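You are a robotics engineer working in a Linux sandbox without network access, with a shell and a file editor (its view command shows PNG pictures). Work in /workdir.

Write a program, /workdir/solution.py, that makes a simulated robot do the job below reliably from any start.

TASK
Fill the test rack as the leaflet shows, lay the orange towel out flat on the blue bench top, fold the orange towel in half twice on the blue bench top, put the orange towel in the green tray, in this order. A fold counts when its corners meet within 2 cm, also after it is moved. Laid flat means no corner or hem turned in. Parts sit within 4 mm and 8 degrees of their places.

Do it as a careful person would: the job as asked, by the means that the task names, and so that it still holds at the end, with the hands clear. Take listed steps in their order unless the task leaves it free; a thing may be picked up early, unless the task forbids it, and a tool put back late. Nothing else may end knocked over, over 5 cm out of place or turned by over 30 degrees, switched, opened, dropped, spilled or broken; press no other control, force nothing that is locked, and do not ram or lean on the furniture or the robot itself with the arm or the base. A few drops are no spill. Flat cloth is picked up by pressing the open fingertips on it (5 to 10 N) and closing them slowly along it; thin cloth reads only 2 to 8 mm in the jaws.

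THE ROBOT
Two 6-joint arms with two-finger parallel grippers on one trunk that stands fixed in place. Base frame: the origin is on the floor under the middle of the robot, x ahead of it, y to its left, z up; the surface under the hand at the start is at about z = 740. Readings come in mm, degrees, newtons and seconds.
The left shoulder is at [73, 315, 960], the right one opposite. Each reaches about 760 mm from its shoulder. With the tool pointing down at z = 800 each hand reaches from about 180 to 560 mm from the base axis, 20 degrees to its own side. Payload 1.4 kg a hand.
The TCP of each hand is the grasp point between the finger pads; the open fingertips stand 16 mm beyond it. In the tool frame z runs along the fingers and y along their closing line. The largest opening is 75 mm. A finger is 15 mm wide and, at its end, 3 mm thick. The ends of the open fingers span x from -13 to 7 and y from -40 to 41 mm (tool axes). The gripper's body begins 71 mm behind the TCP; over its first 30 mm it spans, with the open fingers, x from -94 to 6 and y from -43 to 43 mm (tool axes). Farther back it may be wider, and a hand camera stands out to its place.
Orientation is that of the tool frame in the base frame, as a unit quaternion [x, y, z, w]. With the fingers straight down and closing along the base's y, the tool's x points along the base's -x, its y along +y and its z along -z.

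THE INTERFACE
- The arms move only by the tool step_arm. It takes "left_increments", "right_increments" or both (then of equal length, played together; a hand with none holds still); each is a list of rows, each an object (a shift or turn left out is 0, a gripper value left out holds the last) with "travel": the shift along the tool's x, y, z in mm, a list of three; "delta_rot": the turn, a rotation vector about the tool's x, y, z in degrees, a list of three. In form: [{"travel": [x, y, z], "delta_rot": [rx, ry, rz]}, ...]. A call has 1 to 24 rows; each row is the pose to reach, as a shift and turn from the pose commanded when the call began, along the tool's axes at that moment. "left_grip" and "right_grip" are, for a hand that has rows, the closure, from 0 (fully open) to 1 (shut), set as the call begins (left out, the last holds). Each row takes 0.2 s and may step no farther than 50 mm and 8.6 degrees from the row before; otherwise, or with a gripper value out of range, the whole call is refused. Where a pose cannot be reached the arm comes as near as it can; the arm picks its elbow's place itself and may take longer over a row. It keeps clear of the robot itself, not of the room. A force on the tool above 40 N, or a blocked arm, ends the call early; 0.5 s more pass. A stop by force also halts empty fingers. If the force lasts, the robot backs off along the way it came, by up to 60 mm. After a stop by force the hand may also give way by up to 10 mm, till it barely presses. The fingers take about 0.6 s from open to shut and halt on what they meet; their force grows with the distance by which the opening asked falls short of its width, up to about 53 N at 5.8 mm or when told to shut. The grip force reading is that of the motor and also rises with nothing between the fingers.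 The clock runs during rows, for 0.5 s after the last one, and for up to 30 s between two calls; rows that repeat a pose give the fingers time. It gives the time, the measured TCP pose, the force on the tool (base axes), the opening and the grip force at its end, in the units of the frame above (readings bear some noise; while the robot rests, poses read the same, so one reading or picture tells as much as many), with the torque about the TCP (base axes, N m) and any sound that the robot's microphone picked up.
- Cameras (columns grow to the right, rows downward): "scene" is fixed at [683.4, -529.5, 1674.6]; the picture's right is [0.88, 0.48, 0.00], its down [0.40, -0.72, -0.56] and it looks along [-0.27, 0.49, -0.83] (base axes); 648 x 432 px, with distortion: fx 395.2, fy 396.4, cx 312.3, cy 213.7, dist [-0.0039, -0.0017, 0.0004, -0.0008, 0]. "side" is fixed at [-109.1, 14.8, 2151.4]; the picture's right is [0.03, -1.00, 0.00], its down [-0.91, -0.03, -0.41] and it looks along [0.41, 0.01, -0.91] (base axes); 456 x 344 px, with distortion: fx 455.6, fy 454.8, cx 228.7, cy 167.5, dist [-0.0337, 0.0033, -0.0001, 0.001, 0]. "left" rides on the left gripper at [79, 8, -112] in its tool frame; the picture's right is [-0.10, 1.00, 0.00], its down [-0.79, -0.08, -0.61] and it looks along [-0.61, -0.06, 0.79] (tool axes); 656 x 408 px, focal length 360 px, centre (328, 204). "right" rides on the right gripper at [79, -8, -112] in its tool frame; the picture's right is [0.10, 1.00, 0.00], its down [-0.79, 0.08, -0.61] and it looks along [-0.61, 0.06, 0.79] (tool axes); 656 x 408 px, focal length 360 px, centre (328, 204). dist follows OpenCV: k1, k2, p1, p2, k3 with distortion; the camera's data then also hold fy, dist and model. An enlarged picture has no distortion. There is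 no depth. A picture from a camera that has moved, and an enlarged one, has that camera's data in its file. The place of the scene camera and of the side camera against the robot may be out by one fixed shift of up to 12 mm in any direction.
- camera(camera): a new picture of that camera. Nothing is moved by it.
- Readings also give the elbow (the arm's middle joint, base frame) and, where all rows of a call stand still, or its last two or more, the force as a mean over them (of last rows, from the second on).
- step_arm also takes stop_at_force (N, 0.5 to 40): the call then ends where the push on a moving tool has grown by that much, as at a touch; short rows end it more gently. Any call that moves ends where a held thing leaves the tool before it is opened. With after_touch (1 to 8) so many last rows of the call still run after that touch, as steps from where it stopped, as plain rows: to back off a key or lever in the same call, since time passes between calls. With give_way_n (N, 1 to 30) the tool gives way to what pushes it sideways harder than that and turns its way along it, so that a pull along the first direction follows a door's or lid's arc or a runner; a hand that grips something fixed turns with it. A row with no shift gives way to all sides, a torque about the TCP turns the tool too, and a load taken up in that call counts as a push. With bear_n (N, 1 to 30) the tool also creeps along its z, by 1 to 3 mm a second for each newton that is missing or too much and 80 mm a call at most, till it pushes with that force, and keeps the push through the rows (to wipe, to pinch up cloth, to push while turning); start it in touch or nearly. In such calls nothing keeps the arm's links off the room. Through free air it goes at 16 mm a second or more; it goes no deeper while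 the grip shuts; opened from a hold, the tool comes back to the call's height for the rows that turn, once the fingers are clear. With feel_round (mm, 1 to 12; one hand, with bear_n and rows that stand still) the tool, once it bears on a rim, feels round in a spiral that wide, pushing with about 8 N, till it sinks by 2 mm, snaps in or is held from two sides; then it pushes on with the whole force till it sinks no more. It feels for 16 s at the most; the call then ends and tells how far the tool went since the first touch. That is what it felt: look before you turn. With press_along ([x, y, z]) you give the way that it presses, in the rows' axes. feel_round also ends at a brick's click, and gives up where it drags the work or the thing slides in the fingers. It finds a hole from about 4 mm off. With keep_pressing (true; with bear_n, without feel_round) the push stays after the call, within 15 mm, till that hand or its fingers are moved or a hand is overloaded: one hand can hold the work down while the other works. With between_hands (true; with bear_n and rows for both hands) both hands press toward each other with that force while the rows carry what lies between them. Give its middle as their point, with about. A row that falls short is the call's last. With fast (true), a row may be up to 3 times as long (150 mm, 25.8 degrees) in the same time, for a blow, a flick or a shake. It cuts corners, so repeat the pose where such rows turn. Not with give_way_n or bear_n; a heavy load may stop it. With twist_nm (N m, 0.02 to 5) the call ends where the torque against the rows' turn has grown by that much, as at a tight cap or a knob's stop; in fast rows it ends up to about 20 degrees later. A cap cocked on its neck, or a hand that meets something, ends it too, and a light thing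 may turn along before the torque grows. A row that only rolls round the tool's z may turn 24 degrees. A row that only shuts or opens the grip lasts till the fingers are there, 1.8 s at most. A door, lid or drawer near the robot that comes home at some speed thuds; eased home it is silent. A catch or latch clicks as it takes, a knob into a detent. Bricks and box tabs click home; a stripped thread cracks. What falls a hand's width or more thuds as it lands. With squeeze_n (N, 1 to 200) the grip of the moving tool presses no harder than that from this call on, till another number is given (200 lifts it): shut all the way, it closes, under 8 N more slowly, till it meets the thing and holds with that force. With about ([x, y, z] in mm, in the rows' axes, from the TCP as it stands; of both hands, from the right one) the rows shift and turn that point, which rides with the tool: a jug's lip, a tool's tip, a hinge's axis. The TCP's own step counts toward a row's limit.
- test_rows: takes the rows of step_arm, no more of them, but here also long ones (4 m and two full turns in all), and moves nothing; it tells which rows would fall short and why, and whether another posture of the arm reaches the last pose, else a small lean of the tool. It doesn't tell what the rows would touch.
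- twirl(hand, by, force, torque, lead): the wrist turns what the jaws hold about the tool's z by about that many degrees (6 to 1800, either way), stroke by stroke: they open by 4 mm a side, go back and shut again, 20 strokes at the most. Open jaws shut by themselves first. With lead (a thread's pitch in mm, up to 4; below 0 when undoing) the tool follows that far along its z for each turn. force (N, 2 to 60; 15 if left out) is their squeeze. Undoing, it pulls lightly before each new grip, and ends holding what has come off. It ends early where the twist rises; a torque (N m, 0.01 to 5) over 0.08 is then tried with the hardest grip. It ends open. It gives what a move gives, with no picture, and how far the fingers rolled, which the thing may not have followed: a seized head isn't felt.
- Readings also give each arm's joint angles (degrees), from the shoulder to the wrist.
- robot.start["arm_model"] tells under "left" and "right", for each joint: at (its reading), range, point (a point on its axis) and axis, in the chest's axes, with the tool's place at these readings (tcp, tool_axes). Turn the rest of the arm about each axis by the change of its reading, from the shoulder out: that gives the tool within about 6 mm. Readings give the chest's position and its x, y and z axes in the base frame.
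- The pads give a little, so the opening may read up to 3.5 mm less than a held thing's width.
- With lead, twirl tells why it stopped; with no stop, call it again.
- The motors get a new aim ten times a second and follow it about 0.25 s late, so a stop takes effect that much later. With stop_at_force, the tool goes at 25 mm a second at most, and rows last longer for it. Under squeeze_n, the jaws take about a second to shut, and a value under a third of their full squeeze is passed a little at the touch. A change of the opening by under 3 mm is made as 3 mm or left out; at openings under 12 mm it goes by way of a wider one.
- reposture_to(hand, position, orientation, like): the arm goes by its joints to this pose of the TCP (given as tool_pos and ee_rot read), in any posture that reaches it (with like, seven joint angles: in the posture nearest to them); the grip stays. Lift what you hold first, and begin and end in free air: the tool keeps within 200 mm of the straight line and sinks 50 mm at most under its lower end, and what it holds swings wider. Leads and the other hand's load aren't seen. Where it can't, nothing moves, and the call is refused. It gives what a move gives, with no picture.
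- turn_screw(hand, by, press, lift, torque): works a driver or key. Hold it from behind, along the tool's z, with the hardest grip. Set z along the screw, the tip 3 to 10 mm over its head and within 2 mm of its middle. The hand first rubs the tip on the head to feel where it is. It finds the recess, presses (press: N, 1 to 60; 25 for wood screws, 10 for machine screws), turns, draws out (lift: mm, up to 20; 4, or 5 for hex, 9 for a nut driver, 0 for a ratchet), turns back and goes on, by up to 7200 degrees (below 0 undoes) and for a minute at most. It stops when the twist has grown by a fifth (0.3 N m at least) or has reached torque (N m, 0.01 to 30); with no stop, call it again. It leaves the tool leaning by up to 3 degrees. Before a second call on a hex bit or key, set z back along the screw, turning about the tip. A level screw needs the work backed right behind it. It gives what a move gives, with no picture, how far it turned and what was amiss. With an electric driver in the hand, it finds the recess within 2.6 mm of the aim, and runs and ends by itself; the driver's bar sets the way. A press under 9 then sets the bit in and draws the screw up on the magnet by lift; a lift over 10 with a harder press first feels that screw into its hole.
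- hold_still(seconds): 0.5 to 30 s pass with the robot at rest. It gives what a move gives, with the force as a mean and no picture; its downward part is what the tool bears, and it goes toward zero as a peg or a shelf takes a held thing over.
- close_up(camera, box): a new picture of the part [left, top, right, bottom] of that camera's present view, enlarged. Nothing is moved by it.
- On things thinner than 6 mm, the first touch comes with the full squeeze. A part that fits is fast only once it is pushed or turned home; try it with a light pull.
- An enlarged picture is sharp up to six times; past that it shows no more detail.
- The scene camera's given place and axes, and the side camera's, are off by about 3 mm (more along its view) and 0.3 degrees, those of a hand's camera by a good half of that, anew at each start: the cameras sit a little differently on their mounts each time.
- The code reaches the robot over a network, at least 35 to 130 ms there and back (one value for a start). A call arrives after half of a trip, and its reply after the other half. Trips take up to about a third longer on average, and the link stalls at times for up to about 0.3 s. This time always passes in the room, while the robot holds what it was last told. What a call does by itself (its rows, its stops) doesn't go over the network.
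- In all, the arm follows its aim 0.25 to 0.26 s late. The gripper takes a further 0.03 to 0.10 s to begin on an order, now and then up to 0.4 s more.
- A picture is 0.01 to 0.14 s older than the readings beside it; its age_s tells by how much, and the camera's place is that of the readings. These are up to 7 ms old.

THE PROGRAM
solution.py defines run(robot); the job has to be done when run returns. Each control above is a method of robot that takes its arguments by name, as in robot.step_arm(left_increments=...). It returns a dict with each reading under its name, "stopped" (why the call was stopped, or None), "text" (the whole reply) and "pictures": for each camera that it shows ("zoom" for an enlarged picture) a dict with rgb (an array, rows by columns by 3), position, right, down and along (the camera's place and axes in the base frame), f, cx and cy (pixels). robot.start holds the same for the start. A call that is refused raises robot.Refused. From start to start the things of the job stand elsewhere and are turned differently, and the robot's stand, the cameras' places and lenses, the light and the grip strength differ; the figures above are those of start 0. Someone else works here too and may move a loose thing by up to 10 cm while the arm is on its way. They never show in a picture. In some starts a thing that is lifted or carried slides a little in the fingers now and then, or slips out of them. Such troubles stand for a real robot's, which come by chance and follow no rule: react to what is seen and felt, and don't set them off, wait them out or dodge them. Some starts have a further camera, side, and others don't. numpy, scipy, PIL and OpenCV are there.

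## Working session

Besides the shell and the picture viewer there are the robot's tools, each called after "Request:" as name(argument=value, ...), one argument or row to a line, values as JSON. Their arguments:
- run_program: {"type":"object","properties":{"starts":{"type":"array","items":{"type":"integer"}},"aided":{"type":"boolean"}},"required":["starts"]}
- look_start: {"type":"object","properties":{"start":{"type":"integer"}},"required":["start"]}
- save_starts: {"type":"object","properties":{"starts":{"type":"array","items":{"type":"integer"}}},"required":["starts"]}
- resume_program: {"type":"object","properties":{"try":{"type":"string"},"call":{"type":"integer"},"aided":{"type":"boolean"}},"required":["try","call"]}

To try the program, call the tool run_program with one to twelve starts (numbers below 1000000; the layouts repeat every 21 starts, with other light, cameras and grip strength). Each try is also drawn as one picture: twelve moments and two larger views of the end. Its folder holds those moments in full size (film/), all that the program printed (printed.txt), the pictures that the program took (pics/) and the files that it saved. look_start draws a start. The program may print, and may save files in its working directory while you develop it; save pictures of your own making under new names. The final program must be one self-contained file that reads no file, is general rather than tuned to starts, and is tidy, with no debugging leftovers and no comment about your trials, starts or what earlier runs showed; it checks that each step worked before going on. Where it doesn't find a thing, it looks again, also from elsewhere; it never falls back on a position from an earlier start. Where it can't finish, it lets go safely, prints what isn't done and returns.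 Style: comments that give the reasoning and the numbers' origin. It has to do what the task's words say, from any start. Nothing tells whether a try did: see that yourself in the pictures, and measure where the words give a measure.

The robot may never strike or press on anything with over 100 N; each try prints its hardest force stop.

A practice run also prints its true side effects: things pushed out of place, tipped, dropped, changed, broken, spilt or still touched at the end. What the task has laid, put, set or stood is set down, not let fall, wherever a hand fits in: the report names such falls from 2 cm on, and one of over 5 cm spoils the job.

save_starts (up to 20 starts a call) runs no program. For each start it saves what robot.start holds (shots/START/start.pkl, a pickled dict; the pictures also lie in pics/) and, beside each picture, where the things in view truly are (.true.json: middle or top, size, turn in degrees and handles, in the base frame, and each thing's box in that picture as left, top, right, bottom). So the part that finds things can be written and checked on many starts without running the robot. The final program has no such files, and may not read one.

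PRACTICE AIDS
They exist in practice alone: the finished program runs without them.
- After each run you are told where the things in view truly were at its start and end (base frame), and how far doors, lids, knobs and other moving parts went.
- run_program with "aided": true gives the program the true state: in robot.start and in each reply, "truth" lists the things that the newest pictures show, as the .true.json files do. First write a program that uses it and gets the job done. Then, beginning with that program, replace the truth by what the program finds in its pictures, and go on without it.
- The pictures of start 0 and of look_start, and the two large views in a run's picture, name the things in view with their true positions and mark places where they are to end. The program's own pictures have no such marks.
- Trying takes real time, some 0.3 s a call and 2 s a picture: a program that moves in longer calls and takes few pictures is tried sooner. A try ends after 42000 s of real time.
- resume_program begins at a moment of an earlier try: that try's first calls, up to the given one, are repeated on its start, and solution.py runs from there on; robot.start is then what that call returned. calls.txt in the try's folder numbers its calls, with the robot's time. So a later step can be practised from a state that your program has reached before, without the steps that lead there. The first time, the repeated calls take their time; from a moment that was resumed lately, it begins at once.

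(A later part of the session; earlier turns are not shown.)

```bash
cd /workdir; cat src/70_cloth.py
```

```text
# ---------------------------------------------------------- seeing the towel

TOWEL = np.array([275.0, 395.0])    # its sides and its thickness, measured in pictures
LAYER = 5.0
FINE = 2.0
PLAN = grid((120, 960), (-640, 860), FINE)


def fine_cell_of(points):
    index = np.rint((points - PLAN[0, 0]) / FINE).astype(int)
    return tuple(np.clip(index, 0, np.array(PLAN.shape[:2]) - 1).T)


def rectangle_round(cells):
    """The pose of the smallest rectangle round some cells, with y along the
    longer side and pointing left, and the rectangle's sides."""
    middle, sides, yaw = cv2.minAreaRect(np.float32(cells))
    yaw = wrap(yaw + (90 if sides[0] > sides[1] else 0), 180)
    return (flat(middle), rot_z(yaw)), np.sort(sides) + FINE / 2


def box_corners(pose, sides):
    """Near left, far left, far right and near right."""
    return placed(pose, flat(sides / 2 * [(-1, 1), (1, 1), (1, -1), (-1, -1)], 0))[:, :2]


def dark_lines(picture, pixels, widest):
    """Where a map, given by its cells' pixels, shows dark lines up to so many cells wide.  A hem
    that lies on the cloth is 8 to 15 % darker than its surroundings, the weave 3 % at most."""
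    light = cv2.GaussianBlur(np.log(sample(picture.smooth[..., 0], pixels) + 4), (0, 0), 0.8)
    return cv2.morphologyEx(light, cv2.MORPH_BLACKHAT, cv2.getStructuringElement(cv2.MORPH_ELLIPSE, (widest, widest))) > 0.06


class Outline:
    """The towel as seen from above: what a picture shows orange and none
    shows bare, on a map at half the height of so many layers."""

    def __init__(self, bench, layers=1):
        self.z = BENCH_Z + layers * LAYER / 2
        self.orange, self.bare, self.lines = np.zeros((3,) + PLAN.shape[:2], bool)
        self.on_top = ndimage.binary_erosion(bench.top)[cell_of(PLAN)]
        self.cells = self.border = np.zeros((0, 2))
        self.sure = np.zeros(0, bool)   # which points of the border have bare ground beside them

    def add(self, picture, in_the_open=False):
        """Take in a picture.  `in_the_open` says that nothing stands between
        its camera and the towel, so that shadows count as bare too."""
        note("outline")  # DEV
        points = flat(PLAN, self.z)
        pixels, seen = picture.project(points), picture.sees(points)
        orange = seen & (sample(picture.colours["orange"], pixels) > 0.5)
        self.orange |= orange
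        self.lines |= dark_lines(picture, pixels, 9) & ndimage.binary_erosion(ndimage.binary_closing(orange, iterations=2), iterations=3)
        bare = ~orange if in_the_open else sample(picture.colours["bench"] + picture.colours["green"], pixels) > 0.5
        self.bare |= seen & bare
        mask = ndimage.binary_closing(self.orange & ~self.bare & self.on_top, iterations=2)
        mask = ndimage.binary_fill_holes(largest_patch(ndimage.binary_opening(mask)))
        if mask.sum() > 100:
            border = max(cv2.findContours(np.uint8(mask), cv2.RETR_EXTERNAL, cv2.CHAIN_APPROX_NONE)[0], key=len)
            border = tuple(border[:, 0, ::-1].T)
            self.cells, self.border = PLAN[mask], PLAN[border]
            disc = np.float32(norm(grid((-30, 31), (-30, 31), FINE)) <= 30)
            self.covered = cv2.filter2D(np.float32(mask), -1, disc / disc.sum())[border]
            self.sure = ndimage.binary_dilation((self.bare | ~self.on_top) & ~mask, iterations=6)[border]
        return self

    @property
    def share(self):
        """The share of the flat towel's area that it covers."""
        return len(self.cells) * FINE ** 2 / TOWEL.prod()

    def tips(self):
        """The points at which the outline comes to a tip, the sharpest first.
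        At a true corner a quarter of the ground within 30 mm is covered."""
        covered = np.where(self.sure, self.covered, 1)
        return [self.border[k] for k in np.argsort(covered) if covered[k] < 0.4
                and k == np.where(norm(self.border - self.border[k]) < 25, covered, 1).argmin()]

    def tip(self, near):
        """The tip nearest a point, and the direction of its bisector into the towel."""
        tip = min(self.tips(), key=lambda tip: norm(tip - near), default=None)
        if tip is None or norm(tip - near) > 110:
            raise Trouble("the towel's corner is not where it was")
        inward = unit(self.cells[norm(self.cells - tip) < 45].mean(0) - tip)
        close = self.border[norm(self.border - tip) < 10]
        return close[close @ inward < (close @ inward).min() + FINE].mean(0), inward

    def hem_share(self, start, end, slack):
        """On what share of the way from one point to another a hem shows.  It
        may be bowed, and pass the second point by `slack`."""
        edges = self.lines.copy()
        edges[fine_cell_of(self.border)] = True
        edges = ndimage.binary_dilation(edges, iterations=2)
        along, across = np.linspace(0.08, 0.8, 50)[:, None], unit(end - start)[::-1] * [1, -1]
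        return max(edges[fine_cell_of(start + along * (end - start + miss * across)
                                      + 4 * along * (1 - along) * bow * across)].mean()
                   for miss in np.arange(-slack, slack + 1, 5) for bow in range(-24, 25, 4))

    def rectangle(self):
        return rectangle_round(self.border)

    def corners(self):
        """Its near left, far left, far right and near right tip."""
        return np.array([self.tip(corner)[0] for corner in box_corners(*self.rectangle())])


def see_towel(bench, hands, layers=1):
    """The towel's outline, from the fixed cameras and from as many views of
    these hands as it takes to have seen all of it from near, with bare ground
    all round it, except where the other hand holds it."""
    rig, outline, close = bench.rig, Outline(bench, layers), np.zeros(PLAN.shape[:2], bool)
    for camera in rig.fixed:
        outline.add(rig.look(camera))
    used = {hand: np.zeros(len(viewpoints(hand)[0])) for hand in hands}
    searched = flat(CELLS[::12, ::12][bench.top[::12, ::12]])
    for _ in range(5):
        if len(outline.border):
            wanted = ~outline.sure | ~close[fine_cell_of(outline.border)]
            for hand in set(SIDE) - set(hands):
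                wanted &= norm(outline.border - rig.arms[hand].goal[0][:2]) > 150
            if wanted.mean() < 0.08:
                break
            points, weights = flat(outline.border[::8]), np.where(wanted[::8], 1, 0.1)
        else:
            points, weights = searched, np.ones(len(searched))
        scores = {hand: bench.views(hand, points, 560, 45) @ weights / (1 + used[hand]) / (
            1 + norm(viewpoints(hand)[0] - rig.arms[hand].goal[0]) / 2000) for hand in hands}
        for hand in sorted(hands, key=lambda hand: -scores[hand].max()):
            if OTHER[hand] in hands:
                bench.park(OTHER[hand])
            best = bench.go_to_view(hand, scores[hand])
            if best is not None:
                used[hand] += norm(viewpoints(hand)[0] - viewpoints(hand)[0][best]) < 100
                picture = rig.look(hand)
                outline.add(picture)
                close |= picture.sees(flat(PLAN))
                break
    if not len(outline.border):
        raise Trouble("the towel is not to be seen")
    bench.towel[:] = False
    bench.towel[cell_of(outline.cells)] = True
    return outline


def look_over(bench, layers=1):
    """The outline of the towel that lies free; both hands end parked."""
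    outline = see_towel(bench, list(SIDE), layers)
    for hand in SIDE:
        bench.park(hand)
    return outline


def find_tray(picture):
    """The tray's pose, or None if the picture does not show enough of it.  Its ground plan is green
    at the height of its rim and at that of its floor; the towel may part it into pieces."""
    def plan(z, *colours):
        points = flat(PLAN, z)
        return picture.sees(points) & (sample(sum(picture.colours[c] for c in colours), picture.project(points)) > 0.5)

    covered = plan(TRAY_TOP - 1, "green", "orange") & plan(BENCH_Z + 1, "green", "orange")
    pieces = ndimage.label(ndimage.binary_dilation(covered, iterations=7))[0] * (covered & plan(TRAY_TOP - 1, "green"))
    if pieces.any():
        pose, sides = rectangle_round(PLAN[pieces == np.bincount(pieces[pieces > 0]).argmax()])
        say("tray", pose[0], heading(pose[1][:, 0]), sides)  # DEV
        if (abs(sides + 5 - 2 * TRAY_HALF) < 10).all():     # its rounded edges take 5 mm
            return pose
    return None


def see_tray(bench):
    """Measure where the tray stands; it is looked for where it was, then all over the right
    half.  The green bottle must not be taken for a part of it.  Says whether it was found."""
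    bench.park("left")
    around = box_corners(bench.tray[0], 2 * TRAY_HALF + 50)
    for points in (around, CELLS[::12, ::12][(bench.top & (CELLS[..., 1] < 100))[::12, ::12]]):
        for picture in bench.scan("right", flat(np.repeat(points, 3, axis=0)), 700, 40, 3):
            note("tray")  # DEV
            pose = find_tray(bench.without_items(picture, bench.rack, 1.5))
            if pose is not None:
                bench.tray = pose, TRAY_HALF, 10
                return True
    return False


# -------------------------------------------------------- handling the towel

PRESS = 7.5         # the middle of the brief's 5 to 10 N
FINGER_END = np.array([2.0, 0, 16])


def touching(spot, axes):
    """The pose at which the fingertips are at a spot."""
    return spot - axes @ FINGER_END, axes


def fingertips_of(pose):
    return placed(pose, FINGER_END)


def give(hand, pose, force):
    """How far the soft arm must be sent past a contact to press with a force.
    It yields 1 mm for each newton at 325 mm from its shoulder."""
    return force * max(norm(pose[0][:2] - shoulder(hand)[:2]) / 325, 0.9) ** 2


def yaw_of(pose):
    return heading(np.cross(pose[1][:, 1], UP))


def leaning(bench, hand, pose):
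    """The pose, leaned along the arm (or, failing that, also turned in line with it)
    by as little as brings it within reach and keeps the hand's body off the leaflet."""
    spot = fingertips_of(pose)
    out, gap = unit(flat(spot - shoulder(hand), 0)), min(12, bench.leaflet_distance(spot) - 15)
    for turned in np.linspace(0, wrap(heading(out) - yaw_of(pose)), 21):
        for lean in sorted(range(-30, 91, 2), key=abs):
            leaned = touching(spot, turn(lean * np.cross(out, UP)) @ rot_z(turned) @ pose[1])
            if (bench.rig.arms[hand].reaches(leaned, 1)
                    and bench.leaflet_distance(placed(leaned, hand_points(0))).min() > gap):
                return leaned
    raise Trouble(f"the {hand} hand can't reach {spot.round()}")


def carry(bench, *stations, step=40.0, **options):
    """Take one hand, or both in step, through stations: poses by hand."""
    last = {hand: bench.rig.arms[hand].goal for hand in stations[0]}
    paths = {hand: [pose] for hand, pose in last.items()}
    for station in stations:
        count = max(len(line(last[hand], station[hand], step)) for hand in last)
        for hand, path in paths.items():
            path += [leaning(bench, hand, blend(last[hand], station[hand], (k + 1) / count)) for k in range(count)]
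        last = station
    bench.rig.play({hand: eased(path)[1:] for hand, path in paths.items()}, **options)


def plan_touch(bench, hand, spot, yaw, opening, drag=0):
    """The pose with both fingertips on a spot, from which they can be moved on by `drag`,
    whose yaw is nearest the one wanted and which leans least; None if there is none."""
    arm = bench.rig.arms[hand]
    choices = itertools.product(yaw + np.arange(-180, 180, 10), (0, 8, 16, 24, 32, 40, -10))
    out = heading(spot - shoulder(hand))
    for turned, lean in sorted(choices, key=lambda c: abs(wrap(c[0] - yaw)) + abs(c[1])
                               + 0.05 * abs(wrap(c[0] - out))):
        pose = touching(spot, tool_axes(turned, lean))
        touches = pose, shifted(pose, drag)
        needed = [shifted(touch, -give(hand, touch, PRESS) * UP) for touch in touches] + [look_from(pose)]
        if (all(arm.reaches(end, 2) for end in needed) and bench.room(hand, look_from(pose)) > 5
                and all(bench.room(hand, touch, opening) > 5 for touch in touches)):
            return pose
    return None


def look_from(pose):
    """From here the camera sees 50 mm all round the spot, past the open fingers."""
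    return shifted(pose, -100 * pose[1][:, 2])


def look_at_spot(bench, hand, pose, layers=1):
    """The towel's outline as a hand sees it from just before it touches.  What
    is left of the hand's errors is then the same in the look and the touch."""
    bench.travel(hand, look_from(pose), MAX_OPENING)
    return Outline(bench, layers).add(bench.rig.look(hand), in_the_open=True)


def press(bench, poses, force, **options):
    """Bring the fingertips down on their spots.  Where they meet something
    much sooner or later than expected, the aim is set right."""
    rig, depths = bench.rig, {hand: give(hand, pose, force) for hand, pose in poses.items()}
    carry(bench, {hand: shifted(pose, 20 * UP) for hand, pose in poses.items()},
          {hand: shifted(pose, -depths[hand] * UP) for hand, pose in poses.items()}, step=15, free=False, **options)
    for _ in range(2):
        past = {hand: rig.arms[hand].pose[0][2] - rig.arms[hand].goal[0][2] for hand in poses}
        errors = {hand: past[hand] - np.clip(past[hand], depths[hand], 1.4 * depths[hand]) for hand in poses}
        say("  press", [(hand, round(float(past[hand]), 1), round(depths[hand]), rig.arms[hand].force) for hand in poses])  # DEV
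        if all(abs(errors[hand]) < 0.25 * depths[hand] for hand in poses):
            break
        carry(bench, {hand: shifted(rig.arms[hand].goal, errors[hand] * UP) for hand in poses}, free=False)


def pinch(bench, poses, opening, force=PRESS):
    """Press the fingertips on the towel and close them; returns the hands that caught it."""
    rig = bench.rig
    press(bench, poses, force, **{f"{hand}_grip": 1 - opening / MAX_OPENING for hand in poses})
    rig.grip(poses, 0, 6, squeeze_n=45)
    say("  closed", [(hand, rig.arms[hand].width, rig.reply[hand + "_gripper_force"]) for hand in poses])  # DEV
    missed = [hand for hand in poses if not holds_cloth(rig.arms[hand])]
    if missed:
        rig.grip(missed, opening)
    for _ in range(2):
        with contextlib.suppress(Trouble):      # the robot stops if the cloth slips out
            carry(bench, {hand: shifted(pose, 15 * UP) for hand, pose in poses.items()}, step=15, free=False)
            break
    return [hand for hand in poses if hand not in missed and holds_cloth(rig.arms[hand])]


def holds_cloth(arm):
    return 1.7 < arm.width < 30     # the brief: cloth reads 2 mm or more


def check_pinch(rig, hands):
    for hand in hands:
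        if not holds_cloth(rig.arms[hand]):
            raise Trouble(f"the {hand} hand does not hold the towel")


def pinch_corner(bench, hand, outline, near, turned=0, tries=((34, 56), (42, 56), (42, 72))):
    """Pinch the towel's corner that lies near a point, trying pairs of inset and opening.  Closing
    across the bisector folds the tip into the jaws, so that no flap hangs beside them."""
    arm = bench.rig.arms[hand]
    for inset, opening in tries:
        for looks in range(4):
            near, inward = outline.tip(near)
            pose = plan_touch(bench, hand, flat(near + inset * inward, BENCH_Z + LAYER), heading(inward) + turned, opening)
            if pose is None:
                raise Trouble(f"the {hand} hand can't get at the towel's corner")
            if looks and norm(look_from(pose)[0] - arm.goal[0]) < 40 and norm(turn_of(pose[1] @ arm.goal[1].T)) < 45:
                break
            outline = look_at_spot(bench, hand, pose)
        note("pinch", hand=hand, tip=near, inward=inward, pose=pose, opening=opening)  # DEV
        own = norm(np.array(tw()["own_corners"])[:, :2] - near)  # DEV
        caught = pinch(bench, {hand: pose}, opening)
        say("pinch", hand, "corner", own.argmin(), round(own.min()), "inset", inset, "open", opening, "in", round(heading(inward)), "yaw", round(yaw_of(pose)), "lean", round(np.degrees(np.arccos(min(1, -pose[1][2, 2])))), "w", arm.width, bool(caught))  # DEV
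        if caught:
            return
    raise Trouble(f"the {hand} hand does not catch the towel's corner")


def tighten(bench, longest):
    """Move the hands apart until the cloth between them holds them back;
    returns the gap between their fingertips."""
    arms = bench.rig.arms
    while True:
        sent, gap = (np.subtract(*(fingertips_of(getattr(arm, name)) for arm in arms.values())) for name in ("goal", "pose"))
        say("  tighten", round(norm(sent)), round(norm(gap)))  # DEV
        if norm(sent) - norm(gap) > 14 or norm(gap) > longest:
            return norm(gap)
        carry(bench, {hand: shifted(arm.goal, 12 * SIDE[hand] * unit(sent)) for hand, arm in arms.items()}, free=False)
        check_pinch(bench.rig, SIDE)


def behind(pose, way, back, height):
    """The pose moved back against the way, with its fingertips at a height."""
    return touching(flat(fingertips_of(pose) - back * way, BENCH_Z + height), pose[1])


def hang(bench, ends, way, length, run, step=40.0):
    """Lift the towel, which reaches `length` below the hands, clear of the
    bench, at the place from where it will be drawn along `way` to the `ends`."""
    start = {hand: behind(pose, way, run, length + 30) for hand, pose in ends.items()}
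    risen = {hand: blend(bench.rig.arms[hand].goal, pose, 0.3) for hand, pose in start.items()}
    carry(bench, {hand: behind(pose, way, 0, length) for hand, pose in risen.items()}, start, step=step, free=False)
    check_pinch(bench.rig, ends)


def draw_out(bench, ends, way, length, run):
    """Lower the hanging towel and draw it along `way`, so that it trails behind
    the hands.  They sink slowly at first: slack would let the hem turn under."""
    def station(pose, part):
        low = fingertips_of(pose)[2] - BENCH_Z
        return behind(pose, way, (run - 30) * (1 - part), length - (length - low) * part * (0.35 + 0.65 * part))

    snap("hang")  # DEV
    parts = np.linspace(0, 1, int(np.hypot(run, length) / 22))
    carry(bench, *({hand: station(pose, part) for hand, pose in ends.items()} for part in parts), step=30, free=False)
    check_pinch(bench.rig, ends)
    snap("laid")  # DEV


def let_go(bench, hands, opening=MAX_OPENING):
    """Open the jaws and draw the fingers back along themselves."""
    rig = bench.rig
    rig.grip(hands, opening, 2, squeeze_n=200)
    back = {hand: shifted(rig.arms[hand].goal, -45 * rig.arms[hand].goal[1][:, 2]) for hand in hands}
    carry(bench, back, {hand: shifted(pose, 50 * UP) for hand, pose in back.items()}, step=25, free=False)


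def put_down(bench, place):
    """After trouble: lay down what the hands still hold, about the work place,
    and park them.  Returns the spots at which they were."""
    rig = bench.rig
    for hand, arm in rig.arms.items():
        if arm.astray:
            with contextlib.suppress(Trouble):
                rig.jump(hand, shifted(arm.pose, 10 * UP))
    ends = {}
    for hand, arm in rig.arms.items():
        spot = fingertips_of(arm.goal)
        if holds_cloth(arm) and spot[2] > BENCH_Z + 60:
            ends[hand] = held_at(np.clip(spot, place - [60, 170, 0], place + [80, 250, 0]), 30, yaw_of(arm.goal))
    if ends:
        with contextlib.suppress(Trouble):
            carry(bench, {hand: (at_height(pose[0], rig.arms[hand].goal[0][2]), pose[1]) for hand, pose in ends.items()},
                  ends, step=30, free=False)
    spots = [fingertips_of(arm.goal) for arm in rig.arms.values()]
    for hand, arm in rig.arms.items():
        with contextlib.suppress(Trouble):
            rig.grip([hand], MAX_OPENING, 2, squeeze_n=200)
            carry(bench, {hand: (at_height(arm.goal[0], max(arm.goal[0][2], BENCH_Z + 130)), arm.goal[1])}, free=False)
    for hand in SIDE:
        with contextlib.suppress(Trouble):
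            bench.travel(hand, PARKED[hand])
    return spots
```

```bash
cd /workdir; ls runs | tail -14; cat exp/q1.py exp/q2.py exp/t6.py | head -120; cat runs/051_start164/say.txt | cut -c1-260 | tail -70
```

```text
049_start115
050_start115
051_start162
051_start163
051_start164
051_start165
051_start166
051_start167
051_start168
051_start169
051_start170
051_start171
051_start172
051_start173
DEV.update(limit=4200)
def late(): return time.time() - DEV['t0'] > DEV['limit'] + 1300 * (DEV.get('done', 0) > 0)
def job(robot):
    bench = quick(robot); DEV.update(bench=bench); keep('racked'); return bench
CORNERS_MEET = 99
def peek(*a): pass
DEV.update(limit=4000)

import os, random
R = random.Random(os.urandom(4)); DEV.update(limit=6600)
def choose(done): return {}
def nose(bench, lying, facing, tag):
    p = bench.rig.look('left'); note('own-' + tag); G = placed((flat(lying), facing), flat(grid((50, 91), (-280, -150), 0.5), 15))
    o = sample(p.colours['orange'], p.project(G)) > 0.5; arm = bench.rig.arms['left']
    say('NOSE', tag, round(float(np.median(280 - 0.5 * o.argmax(1))), 1), 'tip', (fingertips_of(arm.pose) - flat(lying)) @ facing, arm.width, np.int32((corners() - flat(lying)) @ facing).tolist())
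def corners(): return np.array(tw()['own_corners'])
def stack():
    "corners bottom to top, from their mean; distances"
    c = corners(); c = c[np.argsort(c[:, 2])]; d = norm(c[:, None, :2] - c[:, :2]); o = corners()[:, :2]
    return 'stack', np.int32(c - [*c[:, :2].mean(0), 740]).tolist(), 'cyc', np.int32(norm(o - np.roll(o, -1, 0))), 'max', round(d.max())
def pairs():
    c = corners(); out = []
    for a, b in ((0, 3), (1, 2)):
        lo, hi = sorted((c[a], c[b]), key=lambda p: p[2]); out.append(np.int32(hi - lo).tolist())
    return 'top-bottom', out
def report(bench, o, tag):
    r, sides = o.rectangle(); note('look-' + tag); snap(tag); c = corners()
    say('RECT', tag, r[0][:2], round(heading(r[1][:, 0])), sides, 'area', round(o.share, 3), 'open', tw()['lies_open'], *(('true', np.int32(norm(c - np.roll(c, -1, 0)))) if tag == 'flat' else pairs() if tag == 'fold1' else stack()))
def peek(bench, hand, point, yaws, tag):
    for yaw in yaws:
        for lean in (0, 10, 20, 28):
            pose = shifted(touching(flat(point), tool_axes(yaw, lean)), 0); pose = shifted(pose, -70 * pose[1][:, 2] + 20 * UP)
            if bench.rig.arms[hand].reaches(pose, 2) and bench.room(hand, pose) > 10:
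                bench.travel(hand, pose, 75); bench.rig.look(hand); note('peek-' + tag); bench.park(hand); return
def report_step(bench, o, done, place):
    tag = ['flat', 'fold1', 'fold2', 'tray'][done]
    DEV['done'] = (done + 1) % 4
    if done: report(bench, o, tag)
    keep(tag, o=o, place=place, lying=DEV.get('lying'))
    if done == 2: peek(bench, 'left', box_corners(*o.rectangle())[0], [-45, -20], tag)
def late(): return time.time() - DEV['t0'] > DEV['limit'] + 2200 * (DEV.get('done', 0) > 0)
def in_time(bench): return not late()
job = main
def main(robot):
    bench = job(robot)
    while not late() and len(bench.racked) == len(STEPS):
        try: do_towel(bench, [])
        except Exception as t: say('TROUBLE', t if isinstance(t, Trouble) else traceback.format_exc()[-600:]); put_down(bench, work_place(bench))
[214 458s] CHECKPOINT fold1
[214 458s] STEP the second fold
[216 461s] corner [317.5 294.5] [314.4 293.2] true [[331, 291, 743], [329, -107, 743], [316, -99, 747], [317, 296, 748]] top-bottom [[-14, 5, 5], [-13, 8, 4]]
[218 466s]   press [('left', 2.1, 5, array([0.6, 1.1, 2.8]))]
[219 467s]   press [('left', 3.5, 5, array([0.2, 1.2, 3.9]))]
[221 472s]   closed [('left', 3.8, 49.9)]
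[227 480s] corner [314.5 303.2] [315.5 310.5] true [[329, 303, 743], [323, -91, 743], [306, -76, 745], [317, 311, 749]] top-bottom [[-12, 8, 6], [-17, 15, 2]]
[229 484s] corner [315.6 -82.5] [304.5 -75. ] true [[329, 303, 743], [323, -91, 743], [306, -76, 745], [317, 311, 749]] top-bottom [[-12, 8, 6], [-17, 15, 2]]
[230 488s]   press [('left', 14.2, 18, array([-0.9, -0.3,  7.2]))]
[231 491s]   closed [('left', 7.0, 39.6)]
[235 498s] lying [  0.1 -12. ] [313.4 298.5] true [[326, 286, 743], [342, 59, 855], [360, 39, 897], [314, 296, 752]]
[240 508s] snap hook [[325, 289, 743], [323, 189, 766], [311, 201, 783], [314, 299, 752]] 0.27 w [74.9, 55.7] wall 2411
[242 514s] brushed stack [[2, -6, 3], [-9, 4, 10], [-2, 7, 15], [9, -4, 21]] cyc [ 7 16  7 15] max 20
[244 521s] brushed stack [[2, -6, 3], [-9, 4, 10], [-2, 7, 15], [9, -4, 21]] cyc [ 7 16  7 15] max 20
[250 528s] snap fold2 [[326, 290, 743], [333, 292, 761], [322, 304, 755], [315, 301, 750]] 0.28 w [74.9, 55.7] wall 2484
[250 528s] RECT fold2 [385. 201.] 0 [155. 211.] area 0.279 open 0.28 stack [[2, -6, 3], [-9, 4, 10], [-2, 7, 15], [9, -4, 21]] cyc [ 7 16  7 15] max 20
[250 528s] CHECKPOINT fold2
[252 534s] GAP left -45 0 21.9 stack [[2, -6, 3], [-9, 4, 10], [-2, 7, 15], [9, -4, 21]] cyc [ 7 16  7 15] max 20
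[253 539s] STEP putting the towel in the tray
[255 542s] tray [ 533. -350.  740.] 0.0 [195. 249.]
[257 547s] pin [385.  105.8 750.7] [385.  113.8 750.7] in tray frame [-148.   489.2   18.1]
[258 551s]   press [('right', 14.0, 10, array([-1.2, -3.7, 10.9]))]
[259 552s] tips [[-2, -47, 5], [-1, -3, 25]] [1.2 0.7 7.6]
[260 554s] tips [[1, -32, 6], [1, 0, 27]] [ 0.9 -0.8  5.3]
[261 556s] tips [[6, -19, 5], [6, 0, 26]] [-1.7 -4.8  8.6]
[262 556s] snap scooped [[326, 290, 743], [332, 291, 761], [322, 304, 755], [315, 301, 750]] 0.27 w [74.9, 27.8] wall 2580
[265 559s] snap shut [[326, 294, 743], [333, 296, 761], [323, 309, 755], [315, 306, 750]] 0.25 w [74.9, 8.0] wall 2618
[266 563s] upright [21  1] [20  0]
[268 567s] snap drawn [[464, 23, 743], [470, 24, 761], [460, 37, 755], [452, 34, 751]] 0.25 w [74.9, 7.7] wall 2703
[270 570s] snap rim [[470, -118, 743], [476, -116, 761], [466, -104, 755], [459, -107, 751]] 0.23 w [74.9, 7.7] wall 2735
[272 576s] snap laid [[467, -266, 747], [475, -263, 765], [467, -252, 759], [460, -254, 755]] 0.25 w [74.9, 7.4] wall 2823
[276 584s] tray [ 531. -350.  740.] 0.0 [199. 249.]
[282 591s] snap tray [[467, -265, 747], [475, -263, 765], [467, -251, 759], [460, -254, 755]] 0.27 w [74.9, 74.9] wall 2903
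[282 591s] RECT tray [ 533.4 -359.7] -3 [161.2 219.1] area 0.291 open 0.27 stack [[0, -6, 7], [-7, 4, 15], [0, 7, 19], [7, -4, 25]] cyc [ 8 14  7 13] max 17
[282 591s] CHECKPOINT tray
[284 595s] GAP right -45 0 20.6 stack [[0, -6, 7], [-7, 4, 15], [0, 7, 19], [7, -4, 25]] cyc [ 8 14  7 13] max 17
[287 602s] tray [ 533. -351.  740.] 0.0 [195. 247.]
[287 602s] place [415.  25. 740.]
[292 607s] STEP laying the towel flat
[292 607s] sides 0.318 [116.6 220.4 129.  195.5]
[292 607s] OPEN 
[294 614s]   press [('right', 22.9, 19, array([ 0.4,  1.2, 10.4]))]
[295 621s]   closed [('right', 8.3, 14.5)]
[298 628s] snap hang [[419, -189, 748], [416, -158, 1040], [396, -160, 1006], [418, -186, 743]] 0.17 w [74.9, 7.0] wall 3210
[300 633s] snap laid [[420, -189, 748], [448, -33, 793], [394, -57, 794], [418, -185, 743]] 0.31 w [74.9, 6.7] wall 3265
[300 633s] TROUBLE the towel lay beyond the left hand's reach
[313 656s] snap flat [[420, -189, 748], [449, -57, 767], [408, -73, 758], [418, -186, 743]] 0.31 w [74.9, 74.9] wall 3357
[313 656s] RECT flat [445.3 -56.3] 17 [157.7 250.7] area 0.306 open 0.31 true [136  44 114   6]
[313 656s] sides 0.306 [132.7 208.1 142.3 153.4]
[313 656s] OPEN 
[317 668s]   press [('left', 27.7, 25, array([-5. ,  4.5,  8. ]))]
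[318 671s]   closed [('left', 7.0, 43.1)]
[319 673s] pinch left corner 0 5 inset 34 open 56 in 54 yaw -6 lean 40 w 7.0 True
[324 683s]   press [('left', 29.5, 26, array([-8.4, 10.5,  8.6]))]
[325 686s]   closed [('left', 7.0, 29.3)]
[326 688s] pinch left corner 0 9 inset 30 open 44 in 61 yaw -9 lean 40 w 7.0 True
[333 703s]   press [('left', 14.9, 15, array([-0.6,  2.4,  8.9]))]
[334 706s]   closed [('left', 9.3, 49.9)]
[335 708s] pinch left corner 2 130 inset 34 open 56 in -51 yaw -51 lean 8 w 8.3 True
[342 719s]   press [('left', 15.0, 15, array([0.7, 0.8, 9. ]))]
[343 722s]   closed [('left', 6.7, 34.2)]
[344 724s] pinch left corner 2 128 inset 30 open 44 in -45 yaw -45 lean 8 w 5.1 True
[346 728s] snap hang [[338, -171, 910], [342, -80, 1135], [410, -164, 1287], [427, -142, 974]] 0.11 w [5.1, 74.9] wall 3851
[349 739s] snap laid [[396, 170, 748], [452, 308, 743], [420, 281, 791], [332, 185, 743]] 0.25 w [4.8, 74.9] wall 3960
[354 749s] cone 209
[354 749s] TROUBLE the towel has not unfolded as it hung
[367 778s] snap flat [[396, 169, 745], [452, 308, 743], [437, 291, 786], [331, 186, 743]] 0.28 w [74.9, 74.9] wall 4163
[367 778s] RECT flat [427.2 272.1] -11 [162.9 243.8] area 0.289 open 0.28 true [149  48 155  67]
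[367 778s] TROUBLE the towel does not come to lie flat
[373 787s] TROUBLE the time is up
```

```bash
cd /workdir; cat exp/dev.py; cat tools/k2.py | head -50; nproc; free -g | head -2
```

```text
# ---- dev only
import pickle, time, traceback
np.set_printoptions(precision=1, suppress=True, linewidth=200)
LOG = []
class Logged:
    def __init__(s, robot):
        s.r = robot; s.start = robot.start; s.Refused = robot.Refused; s.t0 = time.time()
        LOG.append(dict(call='start', args={}, reply=dict(robot.start)))
    def __getattr__(s, name):
        def f(**k):
            try: r = getattr(s.r, name)(**k)
            except s.r.Refused as e:
                LOG.append(dict(call=name, args=k, refused=str(e))); raise
            q = dict(r)
            if q.get('pictures'): q['pictures'] = {c: dict(p, rgb=cv2.imencode('.jpg', p['rgb'], [cv2.IMWRITE_JPEG_QUALITY, 96, cv2.IMWRITE_JPEG_SAMPLING_FACTOR, cv2.IMWRITE_JPEG_SAMPLING_FACTOR_444])[1].tobytes()) for c, p in q['pictures'].items()}
            LOG.append(dict(call=name, args=k, reply=q)); return r
        return f
def ncalls(): return sum(1 for l in LOG if 'reply' in l) - 1
def note(tag, **k):
    LOG.append(dict(note=tag, n=ncalls(), **k))
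def say(*a):
    t = [l['reply']['time'] for l in LOG if 'reply' in l and 'time' in l['reply']][-1]
    with open('say.txt', 'a') as f: print(f'[{ncalls()} {t:.0f}s]', *a, file=f)
def truth(name):
    return [t for t in LOG[0]['reply']['truth'] if name in t['name']]
def run(robot):
    try: main(Logged(robot))
    except Exception:
        say(traceback.format_exc()[-900:]); print(traceback.format_exc().splitlines()[-1][:150])
    finally:
        pickle.dump(LOG, open('log.pkl', 'wb'))
DEV = {}
def snap(tag, cam=None):
    rig = DEV.get('rig')
    if rig is None: return
    for cam in ([cam] if cam else list(rig.fixed)[:DEV.get('cams', 1)]):
        c = DEV.get('mid', np.array([450, 150, 800.]))
        rig.look(cam, c + np.array([(x, y, z) for x in (-220, 220) for y in (-280, 280) for z in (-60, 200 if tag == 'hang' else 0)])); note('snap-' + tag)
    t = tw()
    say('snap', tag, np.int32(t['own_corners']).tolist(), t['lies_open'], 'w', [a.width for a in rig.arms.values()], 'wall', int(time.time() - DEV['t0']))
def tw():
    for l in LOG[::-1]:
        for t in (l.get('reply') or {}).get('truth') or []:
            if t['name'] == 'orange towel': return t
def clear(bench):
    rig = bench.rig; h = 'left'
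    items = {tuple(t['centre']): t for t in LOG[0]['reply']['truth'] if t['name'].startswith('sample') or 'bottle' in t['name']}
    b = truth('blue bench')[0]['top']; bench.park('right')
    for c, t in sorted(items.items(), key=lambda a: -a[0][1]):
        c = np.array(c); yaw = heading(c - shoulder(h))
        if 'vial' in t['name']: yaw = yaw + wrap(t['yaw'] - yaw, 90)
        if c[1] > b[1] + 500: continue
        try:
            if c[0] < 300: yaw += 90 if yaw < 0 else -90
            g = leaning(bench, h, (at_height(c, 780), tool_axes(yaw))); up = shifted(g, 100 * UP)
            bench.travel(h, up, 52); carry(bench, {h: g}, step=45); rig.grip([h], 0, 1)
            d = np.array([max(b[0] - 420, 130), max(b[1] + 500, 600), 900.]) if b[0] > 540 else np.array([200, b[1] + 700, 900.])
            carry(bench, {h: up}, step=45); bench.travel(h, (d, tool_axes(70))); rig.grip([h], 50, 1)
        except Trouble as t:
            say('clear', c, t); rig.jump(h, PARKED[h]); rig.grip([h], 50, 1)
def quick(robot):
    bench = Bench(Rig(robot)); DEV.update(rig=bench.rig, t0=time.time())
    bench.get_ready(); say("rack", bench.rack[0], *[arm.errors for arm in bench.rig.arms.values()])
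    bench.survey('left', lambda: True); bench.items = []; bench.place_leaflet()
    bench.racked = {hole: Item(kind, (flat(hole, -22), np.eye(3))) for kind, hole in STEPS}
    clear(bench); bench.park('left')
    return bench

class Saver(pickle.Pickler):
    def persistent_id(s, o): return o.__name__ if isinstance(o, type) and globals().get(o.__name__) is o else None
class Loader(pickle.Unpickler):
    def persistent_load(s, n): return globals()[n]
def keep(tag, **k):
    "checkpoint for resume_program"
    b = DEV['bench']; r = b.rig.robot; b.rig.robot = None
    try:
        with open(f'cp{ncalls() + DEV.get("base", 0)}.pkl', 'wb') as f: Saver(f).dump(dict(bench=b, tints=BENCH_TINTS, tag=tag, **k))
        say('CHECKPOINT', tag)
    except Exception as e: say('no checkpoint', e)
    b.rig.robot = r
def restore(robot, path):
    c = Loader(open(path, 'rb')).load(); b = c['bench']; b.rig.robot = robot; BENCH_TINTS.update(c['tints'])
    DEV.update(rig=b.rig, t0=time.time(), bench=b, cp=c); return b
# k1.py RUN: corners B1 T1 T2 B2 through the stages, in the towel's frame, relative to their mean
import sys,re,glob,ast,numpy as np
for d in sorted(glob.glob(f'/workdir/runs/{sys.argv[1]}_start*')):
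    order=None; yaw=0; print('==',d[-3:])
    lines=open(d+'/say.txt').read().splitlines()
    for i,l in enumerate(lines):
        m=re.search(r'snap (\S+) (\[\[.*\]\]) \S+ w (\[.*\])',l)
        if not m: continue
        tag,c=m[1],np.array(ast.literal_eval(m[2]),float)
        if tag=='flat': order=None; flat=c
        if tag=='tray' and 0: pass
        if tag=='fold1':
            far=flat[:,0]>flat[:,0].mean(); left=flat[:,1]>flat[:,1].mean()
            try: order=[int(np.where(a&b)[0][0]) for a,b in((far,left),(~far,left),(~far,~left),(far,~left))]
            except IndexError: order=None; continue
            q=c[order]; print('  strip T-B left',np.int32(q[1]-q[0])[:2],'right',np.int32(q[2]-q[3])[:2],'flat sides',np.int32(np.linalg.norm(flat[order]-np.roll(flat[order],-1,0),axis=1)))
        if order and tag in('shut','drawn','rim','laid','tray'):
            r=re.search(r'RECT \S+ \[.*?\] (-?\d+) (\[.*?\])',lines[i+1])
            if r: yaw=np.radians(float(r[1]))
            q=c[order]; z=q[:,2]-740; q=(q[:,:2]-q[0,:2])@np.array([[np.cos(yaw),-np.sin(yaw)],[np.sin(yaw),np.cos(yaw)]])
            D=np.linalg.norm(q[:,None]-q,axis=2)
            print(f'  {tag:8s} x',np.int32(q[:,0].round()),'y',np.int32(q[:,1].round()),'z',np.int32(z),'cyc',round(max(D[k,k-1] for k in range(4))),'max',round(D.max()),m[3] if tag!='tray' else r[2] if r else '')
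2
               total        used        free      shared  buff/cache   available
Mem:               3           0           3           0           0           3
```

```bash
cd /workdir; for d in runs/051_start*; do echo "== ${d: -3}"; grep -E "corner \[|lying \[|brushed|RECT (fold|tray)|GAP|stopp|force" $d/say.txt | sed -E 's/true \[\[.*\]\] top-bottom/TB/; s/area.*open [0-9.]+//' | cut -c1-150 | awk '!/brushed/ || (++n%2==0)' | head -14; done
```

```text
== 162
[194 422s] RECT fold1 [367. 100.] 0 [151. 405.]  top-bottom [[-12, 4, 4], [-7, 5, 5]]
[196 425s] corner [303.5 298.5] [297.5 294.5] TB [[-12, 4, 4], [-7, 5, 5]]
[207 444s] corner [297.5 304.5] [297.5 314.5] TB [[-8, 6, 8], [-8, 6, 5]]
[209 448s] corner [303.  -80.5] [290.4 -70. ] TB [[-8, 6, 8], [-8, 6, 5]]
[216 464s] lying [  4. -12.] [295.5 302.5] true [[309, 290, 743], [314, 66, 851], [318, 48, 887], [300, 295, 755]]
[225 487s] brushed stack [[4, -2, 3], [-5, 2, 9], [0, 5, 14], [1, -4, 23]] cyc [ 3 10  5 10] max 10
[232 499s] RECT fold2 [362. 239.] 0 [149. 211.]  stack [[4, -2, 3], [-5, 2, 9], [0, 5, 14], [1, -4, 23]] cyc [ 3 10  5 10] max 10
[234 504s] GAP left -45 0 11.3 stack [[4, -2, 3], [-5, 2, 9], [0, 5, 14], [1, -4, 23]] cyc [ 3 10  5 10] max 10
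[274 575s] RECT tray [ 479.9 -305.5] 1 [159.5 218.8]  stack [[3, -4, 7], [-4, 1, 13], [0, 6, 17], [0, -4, 26]] cyc [ 3 11  7 10] max 11
[276 579s] GAP right -45 0 10.2 stack [[3, -4, 7], [-4, 1, 13], [0, 6, 17], [0, -4, 26]] cyc [ 3 11  7 10] max 11
== 163
[59 125s] clear [262. 305. 765.] a move ended early: stopped in row 5 (left hand): the force on the tool passed its limit at 40 N (the readings are fr
[227 479s] RECT fold1 [358.6  98.8] -2 [155.6 415.8]  top-bottom [[29, 13, 6], [-8, 20, 6]]
[229 482s] corner [292.7 288. ] [291.5 288.5] TB [[29, 13, 6], [-8, 20, 6]]
[240 502s] corner [291.5 298.5] [283.5 302.5] TB [[40, 5, 5], [-7, 18, 6]]
[242 506s] corner [291.5 -90. ] [281.5 -80.5] TB [[40, 5, 5], [-7, 18, 6]]
[249 522s] lying [  2.1 -28. ] [281.4 274.5] true [[285, 280, 743], [303, 54, 843], [294, 44, 887], [325, 289, 746]]
[258 545s] brushed stack [[-9, 5, 3], [32, 18, 5], [-13, -9, 12], [-10, -14, 20]] cyc [20  5 53 43] max 54
[265 557s] RECT fold2 [356. 186.] 0 [157. 217.]  stack [[-9, 5, 3], [32, 18, 5], [-13, -9, 12], [-10, -14, 20]] cyc [20  5 53 43] max 54
[267 563s] GAP left -45 0 21.0 stack [[-9, 5, 3], [32, 18, 5], [-13, -9, 12], [-10, -14, 20]] cyc [20  5 53 43] max 54
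[302 628s] RECT tray [ 483.9 -299.8] 5 [162.3 226.8]  stack [[-7, 2, 7], [-10, -10, 13], [26, 23, 16], [-7, -15, 19]] cyc [18  5 50 39] max 52
[304 632s] GAP right -45 0 22.6 stack [[-7, 2, 7], [-10, -10, 13], [26, 23, 16], [-7, -15, 19]] cyc [18  5 50 39] max 52
== 164
[214 458s] RECT fold1 [383.  94.] 0 [155. 409.]  top-bottom [[-14, 5, 5], [-13, 8, 4]]
[216 461s] corner [317.5 294.5] [314.4 293.2] TB [[-14, 5, 5], [-13, 8, 4]]
[227 480s] corner [314.5 303.2] [315.5 310.5] TB [[-12, 8, 6], [-17, 15, 2]]
[229 484s] corner [315.6 -82.5] [304.5 -75. ] TB [[-12, 8, 6], [-17, 15, 2]]
[235 498s] lying [  0.1 -12. ] [313.4 298.5] true [[326, 286, 743], [342, 59, 855], [360, 39, 897], [314, 296, 752]]
[244 521s] brushed stack [[2, -6, 3], [-9, 4, 10], [-2, 7, 15], [9, -4, 21]] cyc [ 7 16  7 15] max 20
[250 528s] RECT fold2 [385. 201.] 0 [155. 211.]  stack [[2, -6, 3], [-9, 4, 10], [-2, 7, 15], [9, -4, 21]] cyc [ 7 16  7 15] max 20
[252 534s] GAP left -45 0 21.9 stack [[2, -6, 3], [-9, 4, 10], [-2, 7, 15], [9, -4, 21]] cyc [ 7 16  7 15] max 20
[282 591s] RECT tray [ 533.4 -359.7] -3 [161.2 219.1]  stack [[0, -6, 7], [-7, 4, 15], [0, 7, 19], [7, -4, 25]] cyc [ 8 14  7 13] max 17
[284 595s] GAP right -45 0 20.6 stack [[0, -6, 7], [-7, 4, 15], [0, 7, 19], [7, -4, 25]] cyc [ 8 14  7 13] max 17
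== 165
[199 415s] RECT fold1 [376.4 128.2] -2 [154.7 406.5]  top-bottom [[-13, 5, 6], [-11, 7, 5]]
[201 418s] corner [317.  328.5] [317.  326.5] TB [[-13, 5, 6], [-11, 7, 5]]
[211 436s] corner [317.3 336.5] [316.  343.3] TB [[-11, 7, 7], [-13, 13, 3]]
[213 440s] corner [307.2 -52.8] [296.7 -44. ] TB [[-11, 7, 7], [-13, 13, 3]]
[220 456s] lying [ -3.9 -22.9] [311.5 320.5] true [[324, 312, 743], [341, 94, 845], [339, 72, 886], [313, 319, 750]]
[229 479s] brushed stack [[0, -2, 3], [-11, 4, 10], [2, 5, 15], [10, -7, 21]] cyc [12 15 14 13] max 25
[237 488s] RECT fold2 [385. 223.] 0 [159. 207.]  stack [[0, -2, 3], [-11, 4, 10], [2, 5, 15], [10, -7, 21]] cyc [12 15 14 13] max 25
[239 493s] GAP left -45 0 27.3 stack [[0, -2, 3], [-11, 4, 10], [2, 5, 15], [10, -7, 21]] cyc [12 15 14 13] max 25
[271 554s] RECT tray [ 519. -251.] 0 [163. 219.]  stack [[-1, -7, 7], [-11, 4, 15], [3, 8, 18], [9, -5, 25]] cyc [11 14 15 14] max 23
[273 558s] GAP right -45 0 25.5 stack [[-1, -7, 7], [-11, 4, 15], [3, 8, 18], [9, -5, 25]] cyc [11 14 15 14] max 23
== 166
[209 438s] RECT fold1 [420.9  91.5] -1 [155.5 410.6]  top-bottom [[-14, 4, 9], [-14, 5, 3]]
[211 441s] corner [354.4 290. ] [354.4 289.6] TB [[-14, 4, 9], [-14, 5, 3]]
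[221 459s] corner [354.4 299.6] [364.  301.3] TB [[-10, -16, 10], [-16, 12, 1]]
[223 462s] corner [354.4 -92.3] [344. -80.] TB [[-10, -16, 10], [-16, 12, 1]]
[229 477s] lying [-12.5 -12.8] [352.  288.5] true [[363, 281, 743], [386, 61, 850], [388, 36, 887], [353, 283, 756]]
[238 499s] brushed stack [[-2, -4, 3], [1, 6, 15], [-11, 1, 16], [13, -4, 21]] cyc [16 16 13 10] max 26
[245 510s] RECT fold2 [427.2 205.7] -4 [158.6 208.1]  stack [[-2, -4, 3], [1, 6, 15], [-11, 1, 16], [13, -4, 21]] cyc [16 16 13 10] max 26
[247 516s] GAP left -45 0 27.2 stack [[-2, -4, 3], [1, 6, 15], [-11, 1, 16], [13, -4, 21]] cyc [16 16 13 10] max 26
[277 568s] RECT tray [ 575.2 -309.7] -4 [166.3 218.6]  stack [[-3, -6, 7], [-11, 1, 16], [2, 7, 18], [12, -3, 24]] cyc [16 14 15 11] max 25
[279 572s] GAP right -45 0 26.3 stack [[-3, -6, 7], [-11, 1, 16], [2, 7, 18], [12, -3, 24]] cyc [16 14 15 11] max 25
== 167
[229 474s] RECT fold1 [361.5  98.4] -1 [160.5 399.4]  top-bottom [[-15, 7, 5], [-10, 4, 2]]
[231 477s] corner [300. 296.] [297.5 292.5] TB [[-15, 7, 5], [-10, 4, 2]]
[242 497s] corner [297.6 302.5] [293.5 314.5] TB [[-9, 5, 5], [-10, 5, 2]]
[244 501s] corner [297.1 -78.1] [278.7 -74. ] TB [[-9, 5, 5], [-10, 5, 2]]
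[251 517s] lying [ -1.9 -18. ] [291.4 296.5] true [[291, 296, 748], [308, 61, 866], [310, 66, 852], [298, 293, 743]]
[260 541s] brushed stack [[-4, -2, 3], [-11, 1, 9], [7, 9, 15], [8, -8, 24]] cyc [19 17 13  7] max 21
[267 553s] RECT fold2 [364. 205.] 0 [157. 211.]  stack [[-4, -2, 3], [-11, 1, 9], [7, 9, 15], [8, -8, 24]] cyc [19 17 13  7] max 21
[269 558s] GAP left -45 0 21.9 stack [[-4, -2, 3], [-11, 1, 9], [7, 9, 15], [8, -8, 24]] cyc [19 17 13  7] max 21
[309 634s] RECT tray [ 467.1 -301.7] -3 [162.4 217.7]  stack [[-5, -3, 7], [-10, 0, 13], [7, 10, 20], [7, -6, 25]] cyc [20 17 13  6] max 21
[311 638s] GAP right -45 0 21.5 stack [[-5, -3, 7], [-10, 0, 13], [7, 10, 20], [7, -6, 25]] cyc [20 17 13  6] max 21
== 168
[254 537s] RECT fold1 [391.6 103.7] 0 [152.  417.1]  top-bottom [[7, 21, 4], [-13, 22, 3]]
== 169
== 170
[43 90s] clear [256. 543. 770.] a move ended early: stopped in row 4 (left hand): the force on the tool passed its limit at 40 N (the readings are fro
[194 409s] RECT fold1 [356.9 179.6] -3 [154.4 405.7]  top-bottom [[-9, 2, 6], [-8, 6, 6]]
[196 413s] corner [304.8 379.6] [303.5 380.5] TB [[-9, 2, 6], [-8, 6, 6]]
[207 433s] corner [304.1 390.5] [291.5 396.5] TB [[-12, 8, 4], [-13, 17, 3]]
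[209 437s] corner [282.5   3.1] [282.   -3.3] TB [[-12, 8, 4], [-13, 17, 3]]
[216 453s] lying [  2.8 -32.8] [287.6 363.9] true [[304, 355, 743], [313, 155, 827], [288, 131, 873], [291, 361, 748]]
[225 475s] brushed stack [[10, -3, 3], [-1, 4, 8], [-8, 3, 14], [0, -4, 26]] cyc [11 10  7 13] max 20
[232 487s] RECT fold2 [361.3 269.1] 4 [147.6 212.8]  stack [[10, -3, 3], [-1, 4, 8], [-8, 3, 14], [0, -4, 26]] cyc [11 10  7 13] max 20
[234 492s] GAP left -45 0 11.7 stack [[10, -3, 3], [-1, 4, 8], [-8, 3, 14], [0, -4, 26]] cyc [11 10  7 13] max 20
[273 565s] RECT tray [ 474. -204.] 0 [157. 221.]  stack [[7, -1, 7], [-1, 4, 13], [-3, 6, 18], [-1, -10, 30]] cyc [12 17  2 10] max 17
[275 569s] GAP right -45 0 17.0 stack [[7, -1, 7], [-1, 4, 13], [-3, 6, 18], [-1, -10, 30]] cyc [12 17  2 10] max 17
== 171
[199 412s] RECT fold1 [362.1  97.1] -1 [153.3 409.6]  top-bottom [[-12, 4, 6], [-10, 7, 10]]
[201 415s] corner [298.4 297.6] [297.5 292.5] TB [[-12, 4, 6], [-10, 7, 10]]
[212 434s] corner [297.6 302.5] [301.5 302.5] TB [[-9, -22, 8], [-12, 14, 8]]
[214 438s] corner [294.4 -94.3] [294.  -89.3] TB [[-9, -22, 8], [-12, 14, 8]]
[221 454s] lying [  2.3 -32. ] [299.2 270.5] true [[303, 273, 743], [343, 62, 818], [314, 37, 891], [295, 252, 747]]
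[230 476s] brushed stack [[1, 5, 3], [-5, 1, 9], [1, 6, 16], [3, -12, 45]] cyc [18 19  8  8] max 19
[237 488s] RECT fold2 [365. 178.] 0 [147. 209.]  stack [[1, 5, 3], [-5, 1, 9], [1, 6, 16], [3, -12, 45]] cyc [18 19  8  8] max 19
[239 493s] GAP left -45 0 30.5 stack [[1, 5, 3], [-5, 1, 9], [1, 6, 16], [3, -12, 45]] cyc [18 19  8  8] max 19
[279 559s] RECT tray [ 479.4 -301.9] 3 [162.7 218. ]  stack [[0, -6, 7], [-3, 5, 12], [1, 9, 17], [1, -8, 33]] cyc [ 2 17  6 11] max 17
[281 562s] GAP right -45 0 18.2 stack [[0, -6, 7], [-3, 5, 12], [1, 9, 17], [1, -8, 33]] cyc [ 2 17  6 11] max 17
== 172
[308 644s] RECT fold1 [427.1  95.4] -2 [155.6 411.3]  top-bottom [[-10, 5, 3], [-14, 5, 3]]
[310 648s] corner [369.  298.5] [363.5 296.5] TB [[-10, 5, 3], [-14, 5, 3]]
[320 666s] corner [363.8 306.5] [366.7 306. ] TB [[-6, -18, 8], [-16, 11, 2]]
[322 670s] corner [357.7 -91.1] [346.7 -76. ] TB [[-6, -18, 8], [-16, 11, 2]]
[328 684s] lying [  3.5 -23.4] [364.  282.7] true [[369, 283, 743], [385, 56, 850], [381, 39, 886], [363, 260, 746]]
[337 707s] brushed stack [[-5, 7, 3], [-12, -15, 6], [0, 9, 18], [19, -1, 38]] cyc [26 22 26 23] max 35
[344 719s] RECT fold2 [436.2 192.6] -2 [154.5 203.7]  stack [[-5, 7, 3], [-12, -15, 6], [0, 9, 18], [19, -1, 38]] cyc [26 22 26 23] max 35
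[346 725s] GAP left -45 0 36.2 stack [[-5, 7, 3], [-12, -15, 6], [0, 9, 18], [19, -1, 38]] cyc [26 22 26 23] max 35
[384 795s] RECT tray [ 580.4 -311.7] -4 [164.1 215.8]  stack [[-9, -1, 7], [-8, 3, 12], [3, 6, 19], [14, -8, 25]] cyc [24 17 11  4] max 25
[386 799s] GAP right -45 0 28.8 stack [[-9, -1, 7], [-8, 3, 12], [3, 6, 19], [14, -8, 25]] cyc [24 17 11  4] max 25
== 173
[325 680s] RECT fold1 [388.9 100. ] -2 [156.3 408. ]  top-bottom [[-25, 7, 5], [-17, 6, 1]]
[327 683s] corner [331.5 300.5] [327.5 298.5] TB [[-25, 7, 5], [-17, 6, 1]]
[338 702s] corner [327.9 308.5] [335.5 302.5] TB [[-18, -1, 12], [20, -13, 1]]
[340 705s] corner [315.6 -90.8] [307.2 -70. ] TB [[-18, -1, 12], [20, -13, 1]]
[347 721s] lying [ -6.2 -14.8] [328.7 288. ] true [[330, 284, 754], [353, 41, 857], [378, 51, 841], [350, 290, 745]]
[356 744s] brushed stack [[6, 1, 4], [-14, 2, 11], [-2, 7, 13], [10, -12, 27]] cyc [13 23 14 21] max 29
[362 752s] RECT fold2 [399.1 203.5] -3 [162.  207.9]  stack [[6, 1, 4], [-14, 2, 11], [-2, 7, 13], [10, -12, 27]] cyc [13 23 14 21] max 29
```

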